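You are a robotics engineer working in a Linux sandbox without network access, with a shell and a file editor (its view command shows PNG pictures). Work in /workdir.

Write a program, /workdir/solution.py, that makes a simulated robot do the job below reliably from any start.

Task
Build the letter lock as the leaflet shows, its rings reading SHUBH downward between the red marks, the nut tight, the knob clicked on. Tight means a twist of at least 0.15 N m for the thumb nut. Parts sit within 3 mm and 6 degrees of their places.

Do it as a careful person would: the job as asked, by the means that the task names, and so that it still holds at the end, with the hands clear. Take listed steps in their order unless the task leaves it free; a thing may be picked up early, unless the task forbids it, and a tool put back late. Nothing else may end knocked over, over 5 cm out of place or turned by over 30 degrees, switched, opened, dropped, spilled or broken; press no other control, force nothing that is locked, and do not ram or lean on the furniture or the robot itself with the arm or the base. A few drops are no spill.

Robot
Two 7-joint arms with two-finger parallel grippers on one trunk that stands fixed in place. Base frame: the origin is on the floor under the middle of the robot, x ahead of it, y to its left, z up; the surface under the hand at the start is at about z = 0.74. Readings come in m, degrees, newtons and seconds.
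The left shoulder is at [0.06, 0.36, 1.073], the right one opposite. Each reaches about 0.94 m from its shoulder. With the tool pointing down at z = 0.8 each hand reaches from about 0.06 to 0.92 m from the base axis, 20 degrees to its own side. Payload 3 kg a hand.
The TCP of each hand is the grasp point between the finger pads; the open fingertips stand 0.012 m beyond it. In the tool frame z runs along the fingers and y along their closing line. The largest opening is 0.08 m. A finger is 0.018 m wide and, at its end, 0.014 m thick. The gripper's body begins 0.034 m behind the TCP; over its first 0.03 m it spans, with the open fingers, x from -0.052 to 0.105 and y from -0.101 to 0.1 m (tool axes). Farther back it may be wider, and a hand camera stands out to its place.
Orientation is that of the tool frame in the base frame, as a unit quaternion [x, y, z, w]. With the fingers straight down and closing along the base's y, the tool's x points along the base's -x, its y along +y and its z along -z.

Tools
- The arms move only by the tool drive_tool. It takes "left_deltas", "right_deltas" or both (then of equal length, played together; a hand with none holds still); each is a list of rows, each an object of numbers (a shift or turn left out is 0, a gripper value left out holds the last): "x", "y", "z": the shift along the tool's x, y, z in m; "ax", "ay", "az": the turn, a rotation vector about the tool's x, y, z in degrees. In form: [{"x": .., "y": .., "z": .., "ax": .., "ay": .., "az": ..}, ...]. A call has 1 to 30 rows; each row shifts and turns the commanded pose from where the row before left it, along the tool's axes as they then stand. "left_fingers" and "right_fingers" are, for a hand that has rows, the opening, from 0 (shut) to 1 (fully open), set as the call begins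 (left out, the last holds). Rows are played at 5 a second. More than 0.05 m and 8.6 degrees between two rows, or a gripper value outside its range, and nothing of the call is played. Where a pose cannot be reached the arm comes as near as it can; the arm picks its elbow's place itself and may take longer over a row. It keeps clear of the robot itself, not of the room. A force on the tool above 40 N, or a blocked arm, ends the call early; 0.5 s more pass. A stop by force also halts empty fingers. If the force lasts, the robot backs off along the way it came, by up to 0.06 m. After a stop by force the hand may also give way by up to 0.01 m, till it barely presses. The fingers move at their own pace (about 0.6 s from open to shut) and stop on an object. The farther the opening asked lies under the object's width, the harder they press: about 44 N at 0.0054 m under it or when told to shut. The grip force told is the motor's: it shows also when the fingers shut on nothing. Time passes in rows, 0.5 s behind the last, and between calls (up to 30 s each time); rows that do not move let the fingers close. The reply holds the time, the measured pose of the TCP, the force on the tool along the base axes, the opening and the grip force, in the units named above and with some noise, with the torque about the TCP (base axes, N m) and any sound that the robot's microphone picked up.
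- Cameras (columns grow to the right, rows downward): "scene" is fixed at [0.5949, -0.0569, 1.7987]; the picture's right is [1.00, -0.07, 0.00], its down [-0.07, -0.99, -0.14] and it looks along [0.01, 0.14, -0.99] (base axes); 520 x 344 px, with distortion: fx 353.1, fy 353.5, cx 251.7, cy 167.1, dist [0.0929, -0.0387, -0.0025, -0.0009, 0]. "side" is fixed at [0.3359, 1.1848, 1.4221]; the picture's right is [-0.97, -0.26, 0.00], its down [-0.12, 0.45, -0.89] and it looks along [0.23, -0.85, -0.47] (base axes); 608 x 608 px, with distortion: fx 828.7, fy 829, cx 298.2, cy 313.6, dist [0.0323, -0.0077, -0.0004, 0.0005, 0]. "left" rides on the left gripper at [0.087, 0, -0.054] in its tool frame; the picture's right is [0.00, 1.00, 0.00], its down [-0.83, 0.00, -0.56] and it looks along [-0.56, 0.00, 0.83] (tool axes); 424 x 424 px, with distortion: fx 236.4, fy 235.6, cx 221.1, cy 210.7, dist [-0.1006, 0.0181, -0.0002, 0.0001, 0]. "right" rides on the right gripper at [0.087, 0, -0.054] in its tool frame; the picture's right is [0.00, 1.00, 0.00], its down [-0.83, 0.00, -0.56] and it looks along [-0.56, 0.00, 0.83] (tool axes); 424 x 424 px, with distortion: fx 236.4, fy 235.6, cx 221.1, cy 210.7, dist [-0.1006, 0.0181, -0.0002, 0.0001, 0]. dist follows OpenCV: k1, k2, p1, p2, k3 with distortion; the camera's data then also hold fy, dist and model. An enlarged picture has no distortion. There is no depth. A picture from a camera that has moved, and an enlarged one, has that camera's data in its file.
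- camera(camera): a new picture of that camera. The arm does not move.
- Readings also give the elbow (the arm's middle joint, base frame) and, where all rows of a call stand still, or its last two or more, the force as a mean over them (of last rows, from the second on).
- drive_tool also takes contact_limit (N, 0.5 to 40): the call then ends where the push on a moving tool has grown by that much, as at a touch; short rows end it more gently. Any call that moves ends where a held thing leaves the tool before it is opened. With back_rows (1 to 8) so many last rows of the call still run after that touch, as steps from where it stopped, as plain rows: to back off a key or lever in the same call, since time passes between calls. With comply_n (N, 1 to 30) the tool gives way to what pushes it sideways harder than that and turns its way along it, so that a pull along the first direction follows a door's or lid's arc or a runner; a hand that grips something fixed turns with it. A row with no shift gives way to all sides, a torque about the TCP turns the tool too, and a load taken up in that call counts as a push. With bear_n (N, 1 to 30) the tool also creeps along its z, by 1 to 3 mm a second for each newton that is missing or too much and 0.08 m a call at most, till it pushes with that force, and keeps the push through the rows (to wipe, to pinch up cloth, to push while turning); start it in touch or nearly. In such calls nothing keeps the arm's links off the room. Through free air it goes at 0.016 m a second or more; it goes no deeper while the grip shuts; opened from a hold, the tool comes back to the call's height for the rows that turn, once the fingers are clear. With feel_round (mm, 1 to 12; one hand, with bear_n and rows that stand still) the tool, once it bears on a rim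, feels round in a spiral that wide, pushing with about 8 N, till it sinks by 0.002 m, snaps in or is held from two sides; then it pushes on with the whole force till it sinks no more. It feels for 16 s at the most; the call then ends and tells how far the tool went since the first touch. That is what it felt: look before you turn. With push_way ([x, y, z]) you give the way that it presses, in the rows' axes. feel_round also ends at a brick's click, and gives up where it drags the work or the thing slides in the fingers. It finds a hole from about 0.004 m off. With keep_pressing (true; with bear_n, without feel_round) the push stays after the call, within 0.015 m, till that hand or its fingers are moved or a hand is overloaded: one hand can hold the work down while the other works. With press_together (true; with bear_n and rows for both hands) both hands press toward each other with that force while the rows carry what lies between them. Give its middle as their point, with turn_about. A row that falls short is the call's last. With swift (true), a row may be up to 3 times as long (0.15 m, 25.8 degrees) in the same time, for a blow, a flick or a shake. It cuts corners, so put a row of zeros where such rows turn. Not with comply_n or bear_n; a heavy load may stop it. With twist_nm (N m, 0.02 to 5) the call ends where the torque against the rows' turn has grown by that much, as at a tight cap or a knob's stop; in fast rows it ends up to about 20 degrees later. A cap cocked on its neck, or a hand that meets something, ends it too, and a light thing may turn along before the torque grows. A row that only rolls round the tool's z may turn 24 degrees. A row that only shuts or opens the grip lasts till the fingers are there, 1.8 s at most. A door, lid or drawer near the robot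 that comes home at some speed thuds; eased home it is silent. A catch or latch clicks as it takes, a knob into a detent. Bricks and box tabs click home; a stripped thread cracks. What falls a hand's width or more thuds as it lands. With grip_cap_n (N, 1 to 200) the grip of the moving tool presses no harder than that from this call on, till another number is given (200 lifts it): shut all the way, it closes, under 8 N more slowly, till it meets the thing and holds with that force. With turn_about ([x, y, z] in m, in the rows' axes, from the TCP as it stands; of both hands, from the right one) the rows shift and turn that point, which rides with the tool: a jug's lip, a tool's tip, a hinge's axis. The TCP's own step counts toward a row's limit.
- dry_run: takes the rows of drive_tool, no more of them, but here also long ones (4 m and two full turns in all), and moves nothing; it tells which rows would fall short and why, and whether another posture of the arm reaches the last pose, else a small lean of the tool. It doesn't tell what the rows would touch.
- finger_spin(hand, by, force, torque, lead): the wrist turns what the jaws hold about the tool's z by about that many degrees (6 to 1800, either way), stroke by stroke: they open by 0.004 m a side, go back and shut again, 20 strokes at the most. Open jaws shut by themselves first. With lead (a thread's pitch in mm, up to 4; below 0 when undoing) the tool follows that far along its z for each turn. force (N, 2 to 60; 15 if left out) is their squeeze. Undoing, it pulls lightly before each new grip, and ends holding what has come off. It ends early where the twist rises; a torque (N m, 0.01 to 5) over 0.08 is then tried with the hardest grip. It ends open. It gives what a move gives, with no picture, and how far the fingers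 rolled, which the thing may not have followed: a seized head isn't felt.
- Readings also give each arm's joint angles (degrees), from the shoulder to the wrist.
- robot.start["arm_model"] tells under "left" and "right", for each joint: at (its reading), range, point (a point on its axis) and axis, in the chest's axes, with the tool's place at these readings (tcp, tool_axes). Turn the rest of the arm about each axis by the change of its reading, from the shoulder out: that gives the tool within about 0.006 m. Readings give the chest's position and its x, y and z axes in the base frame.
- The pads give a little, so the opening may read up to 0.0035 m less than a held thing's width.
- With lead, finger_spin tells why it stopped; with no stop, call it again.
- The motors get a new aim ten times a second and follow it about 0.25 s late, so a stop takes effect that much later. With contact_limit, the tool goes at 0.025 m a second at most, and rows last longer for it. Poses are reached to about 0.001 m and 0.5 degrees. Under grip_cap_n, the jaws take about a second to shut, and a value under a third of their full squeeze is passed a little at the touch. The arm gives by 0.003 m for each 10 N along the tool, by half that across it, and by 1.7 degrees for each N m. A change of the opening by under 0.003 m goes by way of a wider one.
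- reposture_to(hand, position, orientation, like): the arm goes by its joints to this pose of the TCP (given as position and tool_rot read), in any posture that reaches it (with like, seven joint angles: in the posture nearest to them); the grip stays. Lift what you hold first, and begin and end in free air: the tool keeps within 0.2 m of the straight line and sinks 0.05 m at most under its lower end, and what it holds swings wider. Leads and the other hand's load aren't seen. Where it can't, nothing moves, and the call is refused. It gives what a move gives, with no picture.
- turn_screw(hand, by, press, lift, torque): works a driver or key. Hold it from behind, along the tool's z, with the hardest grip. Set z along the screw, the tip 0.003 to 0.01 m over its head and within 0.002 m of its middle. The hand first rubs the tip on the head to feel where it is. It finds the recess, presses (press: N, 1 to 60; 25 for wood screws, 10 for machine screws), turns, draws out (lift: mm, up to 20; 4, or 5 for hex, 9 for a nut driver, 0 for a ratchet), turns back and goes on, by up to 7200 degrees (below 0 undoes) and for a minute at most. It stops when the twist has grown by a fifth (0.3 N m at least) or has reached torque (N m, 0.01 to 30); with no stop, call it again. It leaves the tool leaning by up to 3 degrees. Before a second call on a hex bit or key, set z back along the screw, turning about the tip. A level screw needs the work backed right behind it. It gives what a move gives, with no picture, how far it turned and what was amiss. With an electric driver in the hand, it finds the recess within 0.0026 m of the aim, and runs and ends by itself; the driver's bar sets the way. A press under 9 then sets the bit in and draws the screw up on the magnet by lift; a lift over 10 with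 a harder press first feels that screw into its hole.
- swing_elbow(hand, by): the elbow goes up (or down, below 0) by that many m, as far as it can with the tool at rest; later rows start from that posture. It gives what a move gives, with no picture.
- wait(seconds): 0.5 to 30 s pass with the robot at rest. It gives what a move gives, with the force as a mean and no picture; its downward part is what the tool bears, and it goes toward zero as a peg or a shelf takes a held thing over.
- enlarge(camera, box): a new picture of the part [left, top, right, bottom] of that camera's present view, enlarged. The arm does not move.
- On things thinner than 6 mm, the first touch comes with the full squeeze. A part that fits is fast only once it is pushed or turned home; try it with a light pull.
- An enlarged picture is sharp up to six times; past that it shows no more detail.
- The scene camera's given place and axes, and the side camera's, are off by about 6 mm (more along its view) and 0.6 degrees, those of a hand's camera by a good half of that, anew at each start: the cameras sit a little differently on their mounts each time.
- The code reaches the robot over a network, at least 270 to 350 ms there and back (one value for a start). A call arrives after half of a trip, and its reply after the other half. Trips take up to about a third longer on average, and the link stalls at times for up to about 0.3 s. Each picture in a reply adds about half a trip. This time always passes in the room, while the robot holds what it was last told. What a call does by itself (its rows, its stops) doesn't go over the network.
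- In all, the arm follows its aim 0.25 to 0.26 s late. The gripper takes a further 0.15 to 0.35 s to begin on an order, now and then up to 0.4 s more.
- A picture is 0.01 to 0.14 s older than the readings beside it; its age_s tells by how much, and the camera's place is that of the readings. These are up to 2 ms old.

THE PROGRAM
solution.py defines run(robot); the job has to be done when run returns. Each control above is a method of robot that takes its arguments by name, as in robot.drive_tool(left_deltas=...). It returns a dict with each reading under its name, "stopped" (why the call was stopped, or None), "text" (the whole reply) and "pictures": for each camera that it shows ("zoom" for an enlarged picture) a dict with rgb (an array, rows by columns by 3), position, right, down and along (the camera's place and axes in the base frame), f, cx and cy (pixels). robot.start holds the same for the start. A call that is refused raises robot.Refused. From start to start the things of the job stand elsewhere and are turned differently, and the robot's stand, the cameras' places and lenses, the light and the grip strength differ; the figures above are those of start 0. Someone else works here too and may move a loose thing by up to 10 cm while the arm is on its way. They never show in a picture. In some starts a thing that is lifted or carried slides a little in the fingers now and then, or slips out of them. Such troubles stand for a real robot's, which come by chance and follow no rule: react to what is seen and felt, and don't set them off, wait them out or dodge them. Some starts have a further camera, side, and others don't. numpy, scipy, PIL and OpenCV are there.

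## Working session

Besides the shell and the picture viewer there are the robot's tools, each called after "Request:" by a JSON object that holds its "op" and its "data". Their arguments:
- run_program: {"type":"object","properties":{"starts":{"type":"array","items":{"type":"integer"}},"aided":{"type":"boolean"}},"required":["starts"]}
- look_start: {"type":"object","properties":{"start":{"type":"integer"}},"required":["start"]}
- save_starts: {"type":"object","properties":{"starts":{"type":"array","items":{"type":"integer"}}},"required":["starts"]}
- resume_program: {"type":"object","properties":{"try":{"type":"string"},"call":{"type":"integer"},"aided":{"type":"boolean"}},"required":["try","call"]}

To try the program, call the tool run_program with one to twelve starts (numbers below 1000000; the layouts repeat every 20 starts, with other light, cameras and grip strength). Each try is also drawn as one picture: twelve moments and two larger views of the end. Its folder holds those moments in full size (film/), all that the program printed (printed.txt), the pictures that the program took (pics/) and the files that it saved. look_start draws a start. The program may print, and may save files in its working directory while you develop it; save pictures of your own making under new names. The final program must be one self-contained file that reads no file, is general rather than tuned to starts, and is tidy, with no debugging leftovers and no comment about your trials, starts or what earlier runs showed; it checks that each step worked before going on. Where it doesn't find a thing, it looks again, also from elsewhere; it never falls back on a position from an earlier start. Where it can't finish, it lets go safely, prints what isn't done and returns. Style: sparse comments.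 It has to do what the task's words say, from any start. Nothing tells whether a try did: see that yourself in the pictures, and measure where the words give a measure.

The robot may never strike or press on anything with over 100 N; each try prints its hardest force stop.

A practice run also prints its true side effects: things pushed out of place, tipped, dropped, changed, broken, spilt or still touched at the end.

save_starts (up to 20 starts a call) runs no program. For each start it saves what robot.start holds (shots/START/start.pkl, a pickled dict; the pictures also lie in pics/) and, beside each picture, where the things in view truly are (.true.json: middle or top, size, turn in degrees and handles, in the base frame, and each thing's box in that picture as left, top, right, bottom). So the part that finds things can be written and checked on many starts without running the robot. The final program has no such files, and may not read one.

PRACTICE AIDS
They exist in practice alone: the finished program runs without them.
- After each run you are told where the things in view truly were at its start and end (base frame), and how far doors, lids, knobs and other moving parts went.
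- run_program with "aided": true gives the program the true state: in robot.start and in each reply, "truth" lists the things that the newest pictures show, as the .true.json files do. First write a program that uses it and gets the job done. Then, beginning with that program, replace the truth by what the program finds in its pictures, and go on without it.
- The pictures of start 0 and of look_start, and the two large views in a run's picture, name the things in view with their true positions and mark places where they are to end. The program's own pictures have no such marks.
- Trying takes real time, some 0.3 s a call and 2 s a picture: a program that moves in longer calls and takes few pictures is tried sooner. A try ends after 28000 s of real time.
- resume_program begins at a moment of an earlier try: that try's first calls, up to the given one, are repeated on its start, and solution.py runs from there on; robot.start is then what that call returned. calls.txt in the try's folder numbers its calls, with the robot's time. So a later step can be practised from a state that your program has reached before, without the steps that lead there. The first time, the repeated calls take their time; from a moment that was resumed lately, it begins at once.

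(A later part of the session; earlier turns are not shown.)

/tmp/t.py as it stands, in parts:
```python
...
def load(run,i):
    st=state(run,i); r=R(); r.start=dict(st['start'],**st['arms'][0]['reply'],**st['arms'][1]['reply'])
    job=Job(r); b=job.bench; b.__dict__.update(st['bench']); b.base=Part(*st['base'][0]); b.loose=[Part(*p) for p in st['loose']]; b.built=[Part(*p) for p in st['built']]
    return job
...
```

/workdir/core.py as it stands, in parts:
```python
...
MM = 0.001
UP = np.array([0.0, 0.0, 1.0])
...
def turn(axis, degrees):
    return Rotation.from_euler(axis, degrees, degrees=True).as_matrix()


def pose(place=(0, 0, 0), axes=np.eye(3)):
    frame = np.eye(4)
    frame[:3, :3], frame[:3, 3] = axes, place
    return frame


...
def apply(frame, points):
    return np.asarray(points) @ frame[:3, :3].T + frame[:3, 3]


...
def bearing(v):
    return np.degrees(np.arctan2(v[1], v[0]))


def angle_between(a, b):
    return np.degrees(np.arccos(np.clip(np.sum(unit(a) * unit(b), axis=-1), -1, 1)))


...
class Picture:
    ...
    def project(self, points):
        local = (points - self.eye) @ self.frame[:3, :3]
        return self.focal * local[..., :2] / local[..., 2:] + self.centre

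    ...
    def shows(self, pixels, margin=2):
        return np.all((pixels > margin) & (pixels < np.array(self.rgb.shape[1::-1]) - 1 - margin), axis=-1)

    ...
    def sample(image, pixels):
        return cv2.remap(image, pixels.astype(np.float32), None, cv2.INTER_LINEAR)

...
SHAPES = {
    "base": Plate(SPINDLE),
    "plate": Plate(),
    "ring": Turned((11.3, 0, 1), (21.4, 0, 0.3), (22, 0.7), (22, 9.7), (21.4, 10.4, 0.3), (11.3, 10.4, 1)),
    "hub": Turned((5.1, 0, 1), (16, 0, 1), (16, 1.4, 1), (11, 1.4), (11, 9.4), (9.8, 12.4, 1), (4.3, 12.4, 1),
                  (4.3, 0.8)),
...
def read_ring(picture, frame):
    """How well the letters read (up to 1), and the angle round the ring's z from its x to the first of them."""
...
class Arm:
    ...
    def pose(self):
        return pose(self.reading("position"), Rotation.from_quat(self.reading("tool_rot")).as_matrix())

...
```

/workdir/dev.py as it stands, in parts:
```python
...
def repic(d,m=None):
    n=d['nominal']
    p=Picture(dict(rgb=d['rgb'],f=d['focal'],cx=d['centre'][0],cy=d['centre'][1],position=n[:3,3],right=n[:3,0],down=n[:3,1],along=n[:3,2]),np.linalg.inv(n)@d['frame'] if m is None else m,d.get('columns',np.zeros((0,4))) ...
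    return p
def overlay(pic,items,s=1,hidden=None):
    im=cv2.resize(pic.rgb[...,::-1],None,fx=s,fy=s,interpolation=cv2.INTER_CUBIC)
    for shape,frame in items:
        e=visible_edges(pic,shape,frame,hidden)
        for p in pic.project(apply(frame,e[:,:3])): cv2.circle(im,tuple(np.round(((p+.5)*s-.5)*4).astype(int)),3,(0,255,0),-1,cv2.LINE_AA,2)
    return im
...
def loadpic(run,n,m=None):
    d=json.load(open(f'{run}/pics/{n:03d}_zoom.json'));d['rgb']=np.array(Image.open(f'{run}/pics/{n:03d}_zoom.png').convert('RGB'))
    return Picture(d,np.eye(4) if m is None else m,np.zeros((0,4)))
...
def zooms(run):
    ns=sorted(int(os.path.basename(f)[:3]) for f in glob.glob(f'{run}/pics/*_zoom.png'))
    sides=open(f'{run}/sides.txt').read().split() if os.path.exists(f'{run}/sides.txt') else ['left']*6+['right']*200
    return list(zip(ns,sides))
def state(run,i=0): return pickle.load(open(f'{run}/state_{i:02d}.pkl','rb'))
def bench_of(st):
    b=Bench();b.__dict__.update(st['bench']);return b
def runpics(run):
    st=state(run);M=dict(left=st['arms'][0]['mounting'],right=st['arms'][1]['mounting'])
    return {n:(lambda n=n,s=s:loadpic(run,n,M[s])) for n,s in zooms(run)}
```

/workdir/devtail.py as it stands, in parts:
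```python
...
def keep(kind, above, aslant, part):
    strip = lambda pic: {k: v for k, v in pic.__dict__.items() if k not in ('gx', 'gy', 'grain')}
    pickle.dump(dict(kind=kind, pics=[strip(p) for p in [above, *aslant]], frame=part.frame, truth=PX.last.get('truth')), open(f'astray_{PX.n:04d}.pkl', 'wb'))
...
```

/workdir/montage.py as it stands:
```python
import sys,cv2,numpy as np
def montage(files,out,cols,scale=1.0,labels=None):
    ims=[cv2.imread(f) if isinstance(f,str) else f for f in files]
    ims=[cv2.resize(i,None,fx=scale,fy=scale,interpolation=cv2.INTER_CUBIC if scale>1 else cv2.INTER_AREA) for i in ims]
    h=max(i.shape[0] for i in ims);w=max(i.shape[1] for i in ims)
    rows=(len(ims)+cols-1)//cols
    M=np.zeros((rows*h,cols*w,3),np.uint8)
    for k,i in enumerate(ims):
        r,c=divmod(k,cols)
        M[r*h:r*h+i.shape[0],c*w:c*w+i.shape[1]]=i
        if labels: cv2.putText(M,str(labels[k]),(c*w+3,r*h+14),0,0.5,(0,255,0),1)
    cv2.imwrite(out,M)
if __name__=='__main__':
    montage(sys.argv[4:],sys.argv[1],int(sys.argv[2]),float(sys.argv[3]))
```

```bash
cd /workdir; echo 74; grep "== step 1[12]\|TROUBLE\|INJECT\|astray plate\|map \|examine plate\|base " runs/019_start74/log.txt | cut -c1-150 | head -50; echo 62;  grep "== step 9\|TROUBLE\|INJECT\|astray ring\|map \|examine ring\|read\|put" runs/019_start62/log.txt | cut -c1-150 | sed -n '/step 9/,$p' | head -50
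```

```text
74
  23   52.4 map hu87 hu87 hu86 hu82 hu81 ri94 ri91 ri90 ri85 ri83
  52  115.8 map ba65 hu87 hu87 hu86 hu84 hu80 kn61 nu80 pl74 ri93 ri92 ri89 ri88 ri83 sp77
  57  139.3 base [678.3  13.4 764.2] -90.10 0.62 0.62
 101  245.1 TROUBLE Trouble('the ring is no longer where it was seen')
 124  285.1 INJECT ring at [679.9 -26.2 892. ] [(array([581., -52., 763.]), 0), (array([674., -39., 777.]), 2)]
 124  291.7 TROUBLE Trouble('the right arm was stopped: the held thing left the tool (injected)')
 185  452.1 INJECT hub at [687.3  64.5 894.2] [(array([672., 109., 764.]), 0)]
 185  457.1 TROUBLE Trouble('the left arm was stopped: the held thing left the tool (injected)')
 417 1034.1 INJECT hub at [663.3  -5.8 893.2] [(array([581., -34., 764.]), 0)]
 417 1040.6 TROUBLE Trouble('the left arm was stopped: the held thing left the tool (injected)')
 484 1212.1 map ba71 ba45 kn63 nu83 pl93 sp70
 552 1407.0 == step 11 bar call 552
 591 1502.0 == step 12 plate call 591
 616 1561.7 map kn59 nu82
 622 1601.6 astray plate 2.05 [662.   16.5 822. ] tilt 4.96 [10.1 13.3  4.4] [True, True] 0.19 False
 626 1609.3 astray plate 1.38 [678.9  -4.6 768.2] tilt 1.15 [55.8 56.9 46.2] [True, True] 0.69 True
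 630 1619.2 astray plate 2.04 [685.2   4.1 882.8] tilt 16.03 [9.5 0.  0. ] [False, False] 0.00 False
 634 1632.6 astray plate 1.56 [696.2   8.8 771.2] tilt 4.31 [40.9 28.2 10. ] [True, False] 0.38 False
 643 1650.4 astray plate 1.07 [694.9  11.2 780.2] tilt 28.75 [28.2 31.8  9.7] [True, False] 0.33 False
 647 1658.8 astray plate 1.28 [679.1  -4.5 767.8] tilt 0.92 [52.4 49.4 41. ] [True, True] 0.68 True
 651 1669.5 astray plate 1.16 [646.7  26.8 779.9] tilt 10.29 [2.3 6.5 4.3] [False, False] 0.14 False
 655 1680.9 astray plate 0.40 [650.6 -21.5 764.8] tilt 22.67 [10.9 15.3 14.2] [False, False] 0.23 False
 659 1692.3 astray plate 0.53 [696.1 -26.6 774.7] tilt 21.74 [14.3 11.2  5.3] [True, False] 0.22 False
 700 1784.7 map kn64 nu82
 707 1851.2 astray plate 0.69 [928.3 142.5 795. ] tilt 24.40 [10.2 10.6 18. ] [True, False] 0.23 False
 711 1856.2 astray plate 0.66 [941.1  68.3 769.6] tilt 30.24 [24.1  4.5  4.5] [False, False] 0.24 False
 715 1869.4 astray plate 1.71 [684.8  -1.8 810.7] tilt 21.02 [10.3 22.7 12.3] [True, True] 0.22 False
 720 1880.6 astray plate 0.59 [927.6 125.9 770.6] tilt 19.20 [ 5.3 20.1 13.4] [True, True] 0.23 False
 724 1891.3 astray plate 1.17 [661.4  10.6 771.3] tilt 7.77 [35.3 18.3 14.9] [False, True] 0.33 False
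 729 1908.3 astray plate 0.55 [700.6 -22.7 755.5] tilt 21.20 [13.3  4.1  2.5] [True, False] 0.13 False
 734 1924.5 astray plate 0.54 [900.3  48.9 767. ] tilt 27.62 [15.8 11.3  7.3] [True, False] 0.20 False
 739 1942.5 astray plate 0.58 [674.7 -44.  807.2] tilt 22.46 [9.  1.5 5.8] [False, False] 0.10 False
 743 1952.6 astray plate 0.95 [688.9  20.1 791.5] tilt 22.60 [25.7 14.1  9.5] [True, True] 0.23 False
 747 1961.6 astray plate 0.78 [666.9  28.8 794. ] tilt 22.68 [23.7 20.2  9.1] [False, True] 0.28 False
 752 1977.0 astray plate 0.52 [926.5 142.4 785. ] tilt 22.56 [ 2.6  9.5 18.4] [False, True] 0.15 False
 757 1994.5 astray plate 0.51 [655.1 -28.3 764.6] tilt 22.38 [19.1  9.4 15.3] [False, False] 0.23 False
 761 2007.1 astray plate 0.35 [669.7 -52.6 786.8] tilt 24.21 [13.6  3.9  6.6] [False, False] 0.14 False
 765 2017.5 astray plate 0.93 [707.5   1.4 786.9] tilt 21.68 [17.5  3.   1.1] [True, False] 0.15 False
 765 2017.5 TROUBLE Trouble('no plate was found')
 791 2078.7 map kn64 nu82
 797 2127.3 astray plate 1.95 [661.1  16.5 825.6] tilt 11.46 [27.3 18.9  3.8] [True, True] 0.25 False
 802 2144.3 astray plate 0.67 [930.  124.8 776.7] tilt 26.29 [22.7 12.1 18.3] [True, True] 0.25 False
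 807 2162.3 astray plate 0.61 [699.2 -12.8 916.6] tilt 45.89 [12.9 14.7  3.6] [False, False] 0.16 False
 812 2178.6 astray plate 0.60 [889.   53.7 786.3] tilt 30.01 [12.1  5.1  8.8] [False, True] 0.17 False
 817 2196.5 astray plate 0.57 [677.5  -5.9 781.9] tilt 31.88 [18.6  8.5  5.7] [True, True] 0.20 False
 822 2210.0 astray plate 1.07 [697.5   8.9 784.2] tilt 19.23 [27.9 12.9  8.7] [True, False] 0.33 False
 826 2225.1 astray plate 1.26 [696.3   8.7 772.5] tilt 5.98 [44.4 16.6  7.7] [True, False] 0.34 False
 830 2234.2 astray plate 1.33 [678.8  -4.7 768.3] tilt 0.72 [53.4 63.4 45.2] [True, True] 0.71 True
 834 2244.3 astray plate 1.95 [669.8  21.6 783.2] tilt 18.47 [38.4  6.7 10.1] [False, False] 0.27 False
 878 2346.1 map kn58 nu83
62
 422  997.2 == step 9 ring S call 422
 427 1010.8 read 0.91 0.33
 427 1010.8 read 0.63 0.00
 427 1010.8 examine ring [ 648.1 -203.6  757.6] 1.01 tilt 0.00
 441 1031.8 INJECT ring at [609.2  91.1 893. ] [(array([626.,   7., 777.]), 178)]
 441 1038.3 TROUBLE Trouble('the right arm was stopped: the held thing left the tool (injected)')
 455 1090.0 astray ring 1.60 [625.3   7.1 776.3] tilt 3.76 [28.8 61.  73.9] [True, True] 0.70 False
 457 1095.8 read 0.45 0.02
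 457 1095.8 read 0.72 0.25
 457 1095.8 examine ring [624.3   7.7 782.8] 0.84 tilt 180.00
 471 1123.6 INJECT ring at [630.3 140.1 959.5] [(array([636., 122., 770.]), 161)]
 471 1129.0 TROUBLE Trouble('the left arm was stopped: the held thing left the tool (injected)')
 482 1170.6 astray ring 1.75 [635.6 122.4 769.3] tilt 18.69 [69.9 83.9 76.6] [True, True] 0.81 False
 496 1209.0 put [568.7 236.8 758.2] 0.00 [-0.7 -0.2 -1.2]
 507 1232.6 read 0.35 0.03
 507 1232.6 read 0.56 0.19
 507 1232.6 examine ring [565.9 237.1 759.3] 1.01 tilt 0.00
 509 1236.8 read 0.44 0.01
 509 1236.8 read 0.52 0.03
 509 1236.8 examine ring [566.2 235.5 759.3] 1.07 tilt 0.00
 530 1284.4 map ba75 kn56 nu74 pl81 ri89 sp80
 535 1307.0 read 0.35 0.02
 535 1307.0 read 0.55 0.17
 535 1307.0 examine ring [565.9 236.9 759.2] 1.03 tilt 0.00
 537 1311.3 read 0.43 0.01
 537 1311.3 read 0.53 0.03
 537 1311.3 examine ring [566.3 235.4 759.6] 1.04 tilt 0.00
 543 1357.0 astray ring 1.92 [567.3 236.6 762.5] tilt 2.27 [26.8 74.3 97.7] [True, True] 0.83 False
 545 1362.5 read 0.33 0.02
 545 1362.5 read 0.51 0.15
 545 1362.5 examine ring [565.8 237.  759.3] 1.05 tilt 0.00
 547 1366.8 read 0.42 0.02
 547 1366.8 read 0.52 0.04
 547 1366.8 examine ring [566.3 235.4 759.5] 1.07 tilt 0.00
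 551 1377.8 astray ring 1.64 [647.3  -0.6 742.5] tilt 81.07 [ 5.9  2.4 17.6] [True, False] 0.42 False
 555 1389.9 astray ring 1.64 [834.4  68.  755.4] tilt 81.91 [12.9  5.3 12. ] [True, True] 0.36 False
 559 1402.2 astray ring 1.62 [607.4   8.8 861.7] tilt 19.06 [16.1  1.   0.7] [False, False] 0.08 False
 563 1414.6 astray ring 1.61 [849.2  50.8 759.6] tilt 84.93 [ 1.4  2.3 26.9] [True, True] 0.16 False
 567 1426.3 astray ring 1.54 [590.1  23.5 780.3] tilt 98.84 [ 3.5 67.8 12.4] [False, False] 0.37 False
 571 1439.0 astray ring 1.52 [840.2 418.  761.2] tilt 100.14 [ 3.7 11.9  9.5] [True, True] 0.31 False
 575 1451.0 astray ring 1.46 [839.9 370.8 759.9] tilt 80.62 [ 8.7 18.   7.4] [True, True] 0.38 False
 579 1463.7 astray ring 1.44 [839.7 444.5 764. ] tilt 79.10 [2.2 8.5 7.8] [True, True] 0.24 False
 583 1475.4 astray ring 1.43 [863.7 386.5 757.6] tilt 96.27 [ 4.7  5.2 10.2] [True, True] 0.18 False
 622 1564.8 map ba62 kn43 nu83 pl83 ri89 sp83
 627 1589.8 read 0.34 0.03
 627 1589.8 read 0.51 0.15
 627 1589.8 examine ring [565.9 236.9 759. ] 1.05 tilt 0.00
 629 1594.0 read 0.42 0.00
 629 1594.0 read 0.53 0.04
 629 1594.0 examine ring [566.  235.4 759.3] 1.04 tilt 0.00
```

```bash
cd /workdir; grep -h -A18 Traceback runs/019_start76/log.txt | tail -5 | cut -c1-160; grep -ih "crack" runs/*/log.txt | head -3; grep -h -B3 -A1 " twist " runs/019_start{72,79,70,54}/log.txt | grep -v "grip\|steer\|lower\|pick\|seated" | cut -c1-200; grep "yaws\|INJECT\|TROUBLE" runs/019_start58/log.txt | cut -c1-150
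```

```text
    ~~~~~~~~~^^^^^
  File "solution.py", line 1842, in lift
    rng = DROP['rng']; p = {'hub': .2, 'ring': .2}.get(arm.held.kind, .4)
                                                       ^^^^^^^^^^^^^
AttributeError: 'NoneType' object has no attribute 'kind'
   [584 drive_tool] stopped in row 5 (right hand): the force on the tool changed by as much as was asked; the commanded pose now l 
 585 1398.3 twist 6.42 -0.02 -0.02 False 29.10
 586 1429.0 spin [729.4 -36.6 871.6] 44.80 360.00 4 None
--
 589 1528.3 spin [728.5 -36.8 867.7] 44.80 360.00 4 None
 590 1560.4 spin [728.8 -36.6 867.2] 44.80 360.00 4 None
 591 1592.2 spin [729.9 -36.6 865.9] 44.80 360.00 4 None
   [592 finger_spin] the twist at the wrist rose to the torque asked for 
 592 1631.5 spin [729.6 -37.2 866.6] 44.80 142.00 5 None
--
   [605 drive_tool] stopped in row 3 (right hand): the torque grew by the amount asked; the commanded pose is now the measured one 
 605 1653.2 twist 0.52 0.04 0.01 True 28.90
--
   [670 drive_tool] stopped in row 4 (right hand): the force on the tool changed by as much as was asked; the commanded pose now l 
 671 1592.6 twist 6.32 -0.01 0.06 False 28.10
 672 1631.5 spin [729.5 -87.2 871.4] 44.60 360.00 4 None
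--
 674 1694.0 spin [729.5 -86.6 869.2] 44.60 360.00 4 None
 675 1725.3 spin [729.7 -86.4 867.7] 44.60 360.00 4 None
 676 1756.4 spin [729.7 -86.9 866.5] 44.50 360.00 4 None
   [677 finger_spin] the twist at the wrist rose to the torque asked for 
 677 1794.8 spin [729.8 -86.8 865. ] 44.50 302.00 5 None
--
   [690 drive_tool] stopped in row 12 (right hand): the torque grew by the amount asked; the commanded pose is now the measured on 
 690 1822.5 twist 0.36 -0.01 0.03 True 28.10
--
   [757 drive_tool] stopped in row 6 (right hand): the force on the tool changed by as much as was asked; the commanded pose now l 
 758 1774.1 twist 6.83 0.02 0.04 False 28.50
 759 1803.5 spin [629.3  64.4 873.3] 44.40 360.00 4 None
--
 763 1928.3 spin [629.4  64.2 869.9] 44.80 360.00 4 None
 764 1959.7 spin [629.6  64.1 868.3] 44.30 360.00 4 None
 765 1998.6 spin [627.   67.6 868.2] 45.30 360.00 5 None
   [766 finger_spin] the twist at the wrist rose to the torque asked for 
 766 2041.7 spin [628.6  63.6 868.9] 45.30 273.00 4 None
--
   [781 drive_tool] stopped in row 9 (left hand): the torque grew by the amount asked; the commanded pose is now the measured one 
 781 2073.9 twist 0.25 -0.03 -0.08 True 28.40
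--
   [624 drive_tool] stopped in row 5 (right hand): the force on the tool changed by as much as was asked; the commanded pose now l 
 625 1471.8 twist 7.28 0.02 -0.01 False 28.50
 626 1501.9 spin [678.8  13.6 871.4] 44.70 360.00 4 None
--
 628 1563.1 spin [678.8  13.6 868.2] 44.90 360.00 4 None
 629 1593.7 spin [678.8  13.6 866.9] 45.00 360.00 4 None
 630 1624.7 spin [678.8  13.7 865.5] 45.00 360.00 4 None
   [631 finger_spin] the twist at the wrist rose to the torque asked for 
 631 1664.7 spin [679.9  14.3 863.5] 44.90 334.00 5 None
--
   [646 drive_tool] stopped in row 3 (left hand): the torque grew by the amount asked; the commanded pose is now the measured one 
 646 1695.3 twist 0.08 0.00 -0.09 True 28.00
  74  155.3 INJECT hub at [682.2 155.  893.1] [(array([654., 185., 764.]), 0)]
  74  159.9 TROUBLE Trouble('the left arm was stopped: the held thing left the tool (injected)')
 154  358.4 yaws [-0.5] [-90.0]
 174  396.1 INJECT hub at [696.2 138.5 897.9] [(array([689., 163., 772.]), 34)]
 174  401.2 TROUBLE Trouble('the left arm was stopped: the held thing left the tool (injected)')
 247  589.1 yaws [-1.5] [-90.0]
 267  624.7 INJECT ring at [683.5  79.5 890.5] [(array([675.,  23., 770.]), 21)]
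 267  630.3 TROUBLE Trouble('the right arm was stopped: the held thing left the tool (injected)')
 335  812.3 INJECT ring at [679.  114.7 894.5] [(array([704., 250., 772.]), 153)]
 335  818.1 TROUBLE Trouble('the left arm was stopped: the held thing left the tool (injected)')
 395  988.9 yaws [8.5, 0.5] [-90.0]
 414 1025.0 INJECT hub at [688.3 181.  893.6] [(array([676., 230., 773.]), 45), (array([696., 250., 764.]), 0)]
 414 1030.5 TROUBLE Trouble('the left arm was stopped: the held thing left the tool (injected)')
 462 1149.7 TROUBLE Trouble('the left arm was stopped: stopped in row 1 (left hand): the held thing left the tool; the commanded pose is now the measu
 505 1248.6 yaws [7.5, -0.5] [-91.0]
 523 1297.8 TROUBLE Trouble('the right arm was stopped: stopped in row 11 (right hand): the held thing left the tool; the commanded pose is now the me
 595 1490.8 yaws [7.5, 0.5, -0.5] [-91.0]
 630 1561.6 yaws [7.5, 0.5, -0.5] [-91.0]
 660 1629.5 yaws [7.5, 0.5, -0.5, 0.5] [-91.0]
 835 2220.7 TROUBLE Trouble('no hub was found')
1033 2822.3 TROUBLE Trouble('the fingers met something on their way to the hub')
1226 3442.7 TROUBLE Trouble('no hub was found')
    views.append(self.overview(np.array([x, y, self.bench.mat_z]), 0.34, 0.15, yaws=(-90, 0, 90)))
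```

```bash
cd /workdir; cat > /tmp/v1.py <<'E'
import sys; sys.path.insert(0,'/workdir')
from dev import *
run='runs/019_start74'; st=state(run,12); b=bench_of(st)
print([(k,(f[:3,3]*1e3).round()) for k,f,s in st['loose']], [(k,(f[:3,3]*1e3).round()) for k,f,s in state(run,11)['loose']])
R=runpics(run); c=np.array([.784,.15,.771]); ims=[]; keep=[]
for n,f in R.items():
    d=json.load(open(f'{run}/pics/{n:03d}_zoom.json'))
    if d['f']>700: continue
    p=f(); px=p.project(c)
    if p.shows(px,50) and (c-p.eye)@p.frame[:3,2]>0:
        keep.append(n)
        if len(ims)<18:
            im=p.rgb[...,::-1].copy(); x,y=px.astype(int); im=cv2.copyMakeBorder(im,100,100,100,100,0)[y+20:y+180,x+20:x+180]; im=cv2.resize(im,(260,260),interpolation=cv2.INTER_CUBIC); cv2.putText(im,str(n),(2,16),0,.6,(255,255,0),2); ims.append(im)
print(keep)
for n in (507,509,457):
    d,fr=pickle.load(open(f'runs/019_start62/fit_{n:04d}.pkl','rb')); ims.append(cv2.resize(overlay(repic(d),[(SHAPES['ring'],fr[0])]),(260,260),interpolation=cv2.INTER_AREA))
montage(ims,'v/m.png',6)
E
python3 /tmp/v1.py
```

```text
[('nut', array([ 784., -227.,  759.])), ('plate', array([784., 168., 767.])), ('knob', array([ 783., -291.,  759.]))] [('plate', array([784., 168., 767.])), ('bar', array([ 783., -152.,  763.])), ('nut', array([ 783., -227.,  759.])), ('knob', array([ 783., -291.,  759.])), ('bar', array([711.,  31., 763.]))]Traceback (most recent call last):
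  File "/tmp/v1.py", line 7, in <module>
    d=json.load(open(f'{run}/pics/{n:03d}_zoom.json'))
                ~~~~^^^^^^^^^^^^^^^^^^^^^^^^^^^^^^^^^
FileNotFoundError: [Errno 2] No such file or directory: 'runs/019_start74/pics/100_zoom.json'
```

View /workdir/v/m.png

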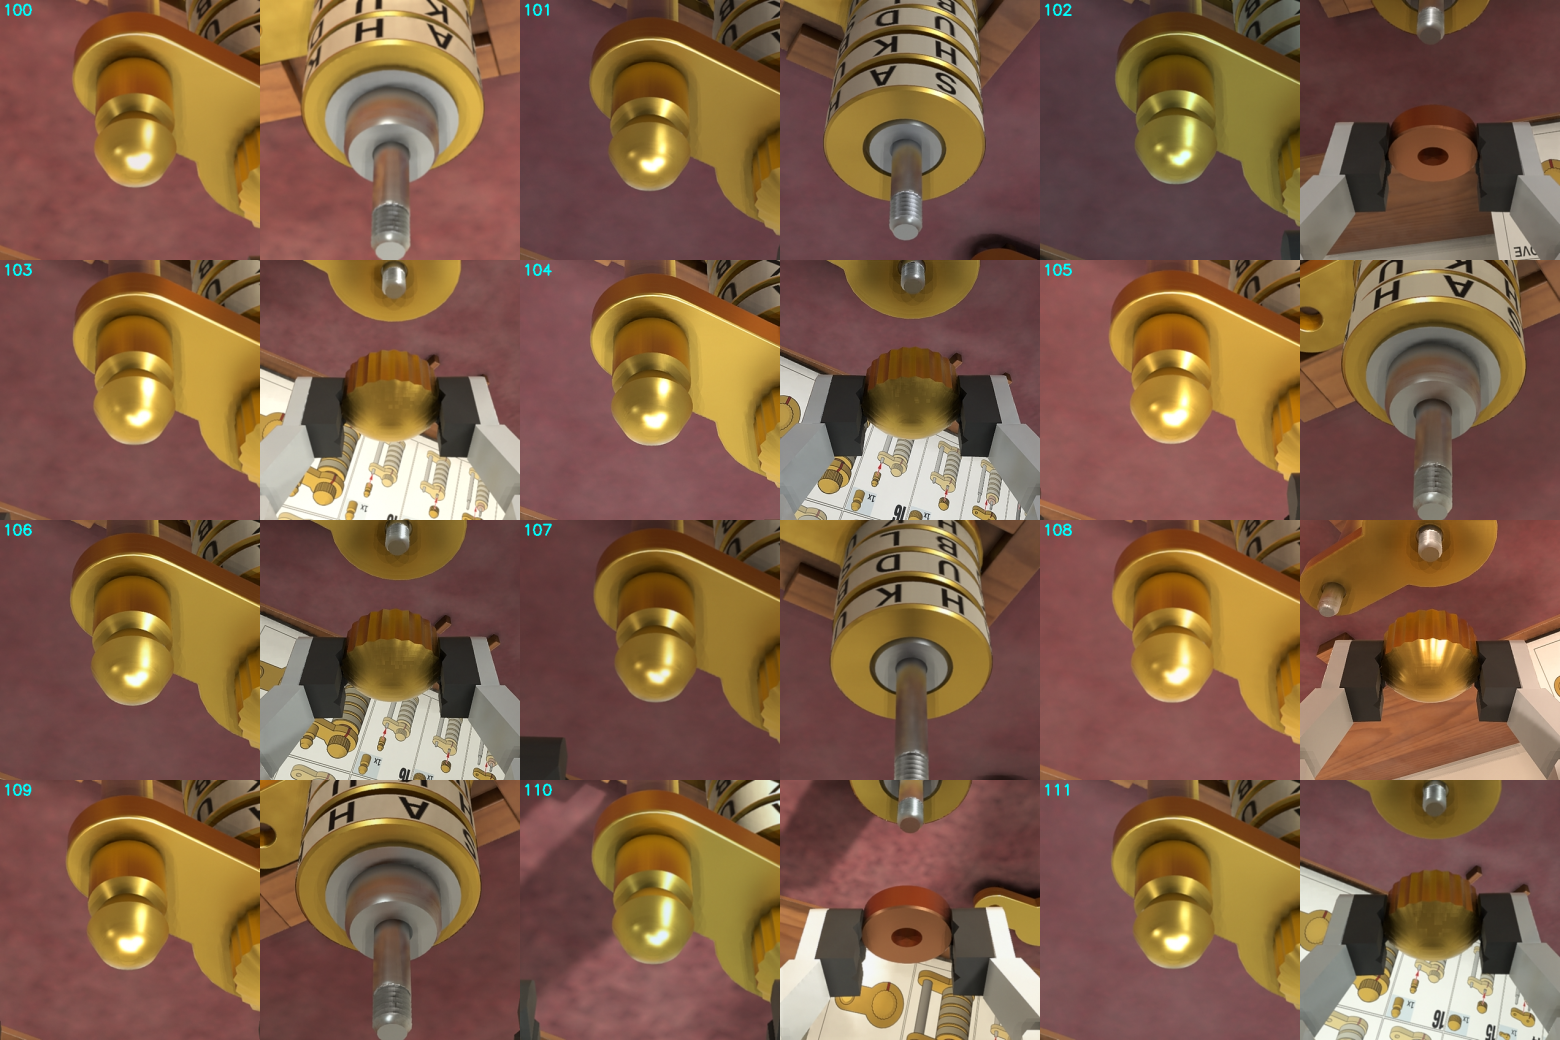

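```bash
cd /workdir; sed -i "s/int(os.path.basename(f)\[:3\])/int(os.path.basename(f).split('_')[0])/" dev.py; sed -i 's/^    if DROP\[.rng.\] is None: DROP/    if not arm.held: return _lift(self, arm)\n&/' injtail.py; python3 /tmp/v1.py
```

```text
[('nut', array([ 784., -227.,  759.])), ('plate', array([784., 168., 767.])), ('knob', array([ 783., -291.,  759.]))] [('plate', array([784., 168., 767.])), ('bar', array([ 783., -152.,  763.])), ('nut', array([ 783., -227.,  759.])), ('knob', array([ 783., -291.,  759.])), ('bar', array([711.,  31., 763.]))]
[10, 380, 521, 652, 659, 740, 830, 839, 871, 923, 955, 983, 987, 1008, 1023, 1057, 1111, 1155, 1201]
```

View /workdir/v/m.png

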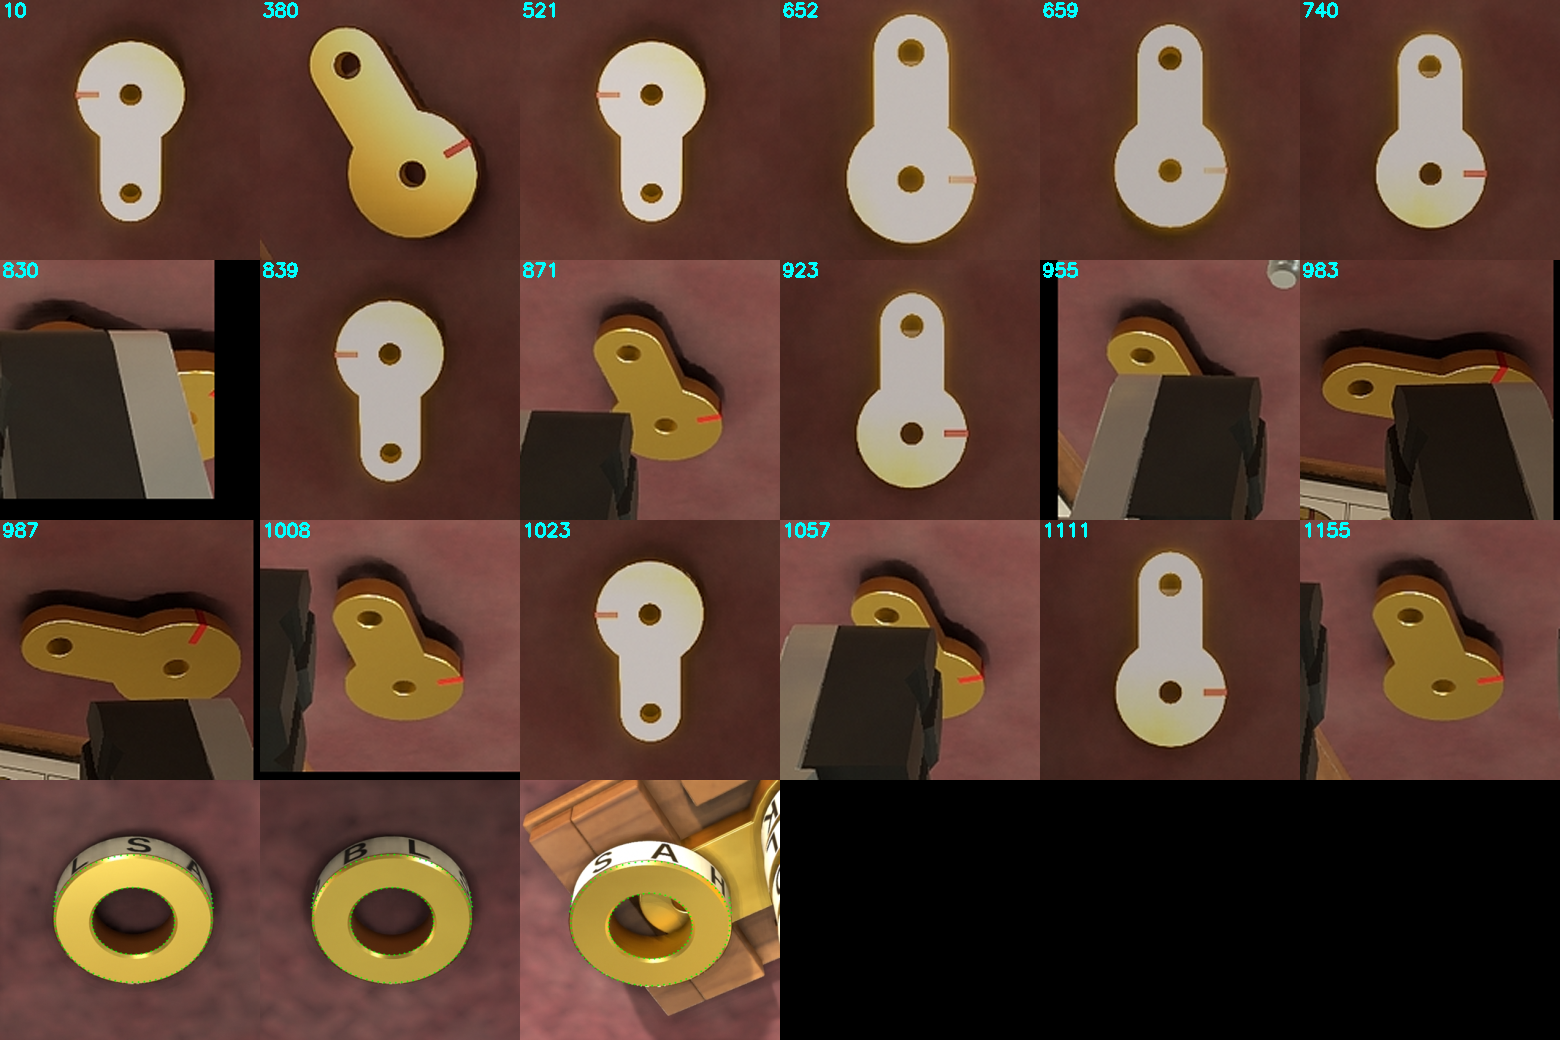

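```bash
cd /workdir; cat > /tmp/t2.py <<'E'
import sys; sys.path.insert(0,'/workdir')
from dev import *
import core
for n in (10,652,659,740,871,380):
    im=np.array(Image.open(f'runs/019_start74/pics/{n:03d}_zoom.png').convert('RGB')); m=cv2.medianBlur(im,5)
    print(n,im.reshape(-1,3).max(0),m.reshape(-1,3).max(0),np.percentile(im.reshape(-1,3),99.5,axis=0),np.median(im.reshape(-1,3),axis=0))
W=[]
for r in sorted(glob.glob('runs/01[689]_*')):
    L=[]
    for n,_ in zooms(r)[:10]:
        im=cv2.medianBlur(np.array(Image.open(f'{r}/pics/{n:03d}_zoom.png').convert('RGB')),5).reshape(-1,3); L.append(im.max(0))
    L=np.array(L); W.append(f"{r[14:]}:{L[:,0].min()}/{L[:,1].min()}")
print(' '.join(W))
ims=[]
for n in (507,509,457,427):
    d,fr=pickle.load(open(f'runs/019_start62/fit_{n:04d}.pkl','rb')); p=repic(d); frame=fr[0]
    if n<500 and frame[2,2]<0: frame=frame@pose(.0104*UP,turn('x',180))
    frame=frame@pose(.0104*UP,turn('x',180)) if n!=427 else frame
    print(n,read_ring(p,frame),'elev',90-angle_between(p.eye-frame[:3,3],UP),np.linalg.norm(p.eye-frame[:3,3]))
    facing=bearing(apply(np.linalg.inv(frame),p.eye)); ang=np.radians(facing+np.arange(-140,141)/2)
    pts=np.stack([np.c_[22.25*np.cos(ang),22.25*np.sin(ang),np.full(len(ang),h)] for h in (69.5-np.arange(0,76))/6])
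    ims.append(cv2.resize(p.sample(p.rgb,p.project(apply(frame,pts*MM)))[...,::-1],None,fx=2.5,fy=2.5))
cv2.imwrite('v/m.png',np.vstack([np.hstack(ims[:2]),np.hstack(ims[2:])]))
E
python3 /tmp/t2.py
```

```text
10 [233 211 202] [203 193 187] [203. 193. 187.] [79. 45. 36.]
652 [216 196 183] [197 186 181] [195. 186. 181.] [89. 51. 40.]
659 [213 188 173] [184 177 171] [184. 176. 171.] [83. 47. 38.]
740 [223 193 177] [194 180 175] [188. 180. 174.] [88. 49. 39.]
871 [255 255 255] [255 255 255] [254. 251. 212.] [123.  77.  69.]
380 [234 201 192] [199 188 182] [199. 188. 181.] [86. 48. 41.]
40:174/141 41:155/144 43:255/253 45:140/126 46:193/165 47:219/175 49:218/211 52:203/187 53:160/108 54:231/215 55:192/153 58:148/119 100:205/168 101:164/157 102:139/125 103:227/196 104:176/151 105:191/162 106:202/171 107:198/155 108:191/159 109:203/196 110:209/184 111:204/180 46:195/165 53:160/108 54:230/218 58:159/127 62:187/136 64:162/128 70:168/135 72:186/180 74:151/126 76:169/128 77:213/169 79:205/187
507 (np.float32(0.5615245), np.float64(-341.2196306483682)) elev 53.938755813279 0.22157244661869568
509 (np.float32(0.0), np.float64(19.38872490885055)) elev 53.91974166678548 0.22106782814428286
457 (np.float32(0.68960434), np.float64(-180.00183075027815)) elev 51.17569078017967 0.21081072652604457
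427 (np.float32(0.9110548), np.float64(-179.99789134113522)) elev 54.2925588976675 0.22965558133144154
```

View /workdir/v/m.png

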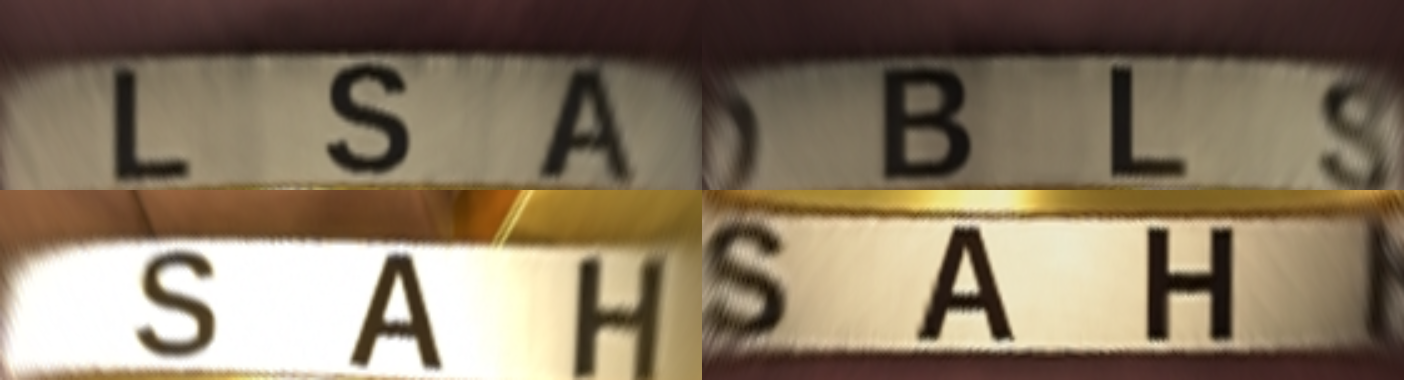

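```bash
cd /workdir && ls && cmp solution.py final_v17.py; wc -l src/*; cat final.sh mk.sh build.sh
```

```text
__pycache__
band.npy
build.sh
cal0.npy
checktail.py
core.py
dev.py
devtail.py
dragtail.py
droptail.py
endviews.py
exp_fallen.py
final.sh
final_tail.py
final_v17.py
fit0.py
injtail.py
kin.py
lg.sh
lib.py
mk.sh
montage.py
pics
prof.py
runs
shots
solution.py
src
src_v12
src_v14
src_v15
src_v16
src_v17
start0
stats.py
t_cal.py
t_col.py
t_det.py
t_dims.py
t_drift.py
t_fallen.py
t_false.py
t_glyph.py
t_hold.py
t_map.py
t_plan.py
t_reach.py
t_read.py
t_survey.py
unused.py
unwrap.py
v
  131 src/a_geometry.py
  276 src/b_vision.py
  255 src/bb_parts.py
  224 src/c_arm.py
  166 src/d_bench.py
  183 src/dd_plan.py
  530 src/e_job.py
 1765 total
#!/bin/bash
cd /workdir; cat src/*.py final_tail.py | grep -v '#D$' > solution.py; python3 -c "import solution" && wc -l solution.py; awk 'length>120 {print FILENAME": "FNR": "length}' solution.py; grep -n 'note(\|show(\|truth' solution.py
#!/bin/bash
# mk.sh LAST [state.pkl] : dev build
cd /workdir; python3 - "$@" <<'P' > /tmp/cfg.py
import sys,zlib,base64
print("LAST =",sys.argv[1])
print("STATE =",repr(base64.b64encode(zlib.compress(open(sys.argv[2],'rb').read())).decode()) if len(sys.argv)>2 else None)
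P
./build.sh /tmp/cfg.py devtail.py
#!/bin/bash
cd /workdir; cat src/*.py > core.py; cat core.py "$@" > solution.py; python3 -c "import solution" && wc -l solution.py
```

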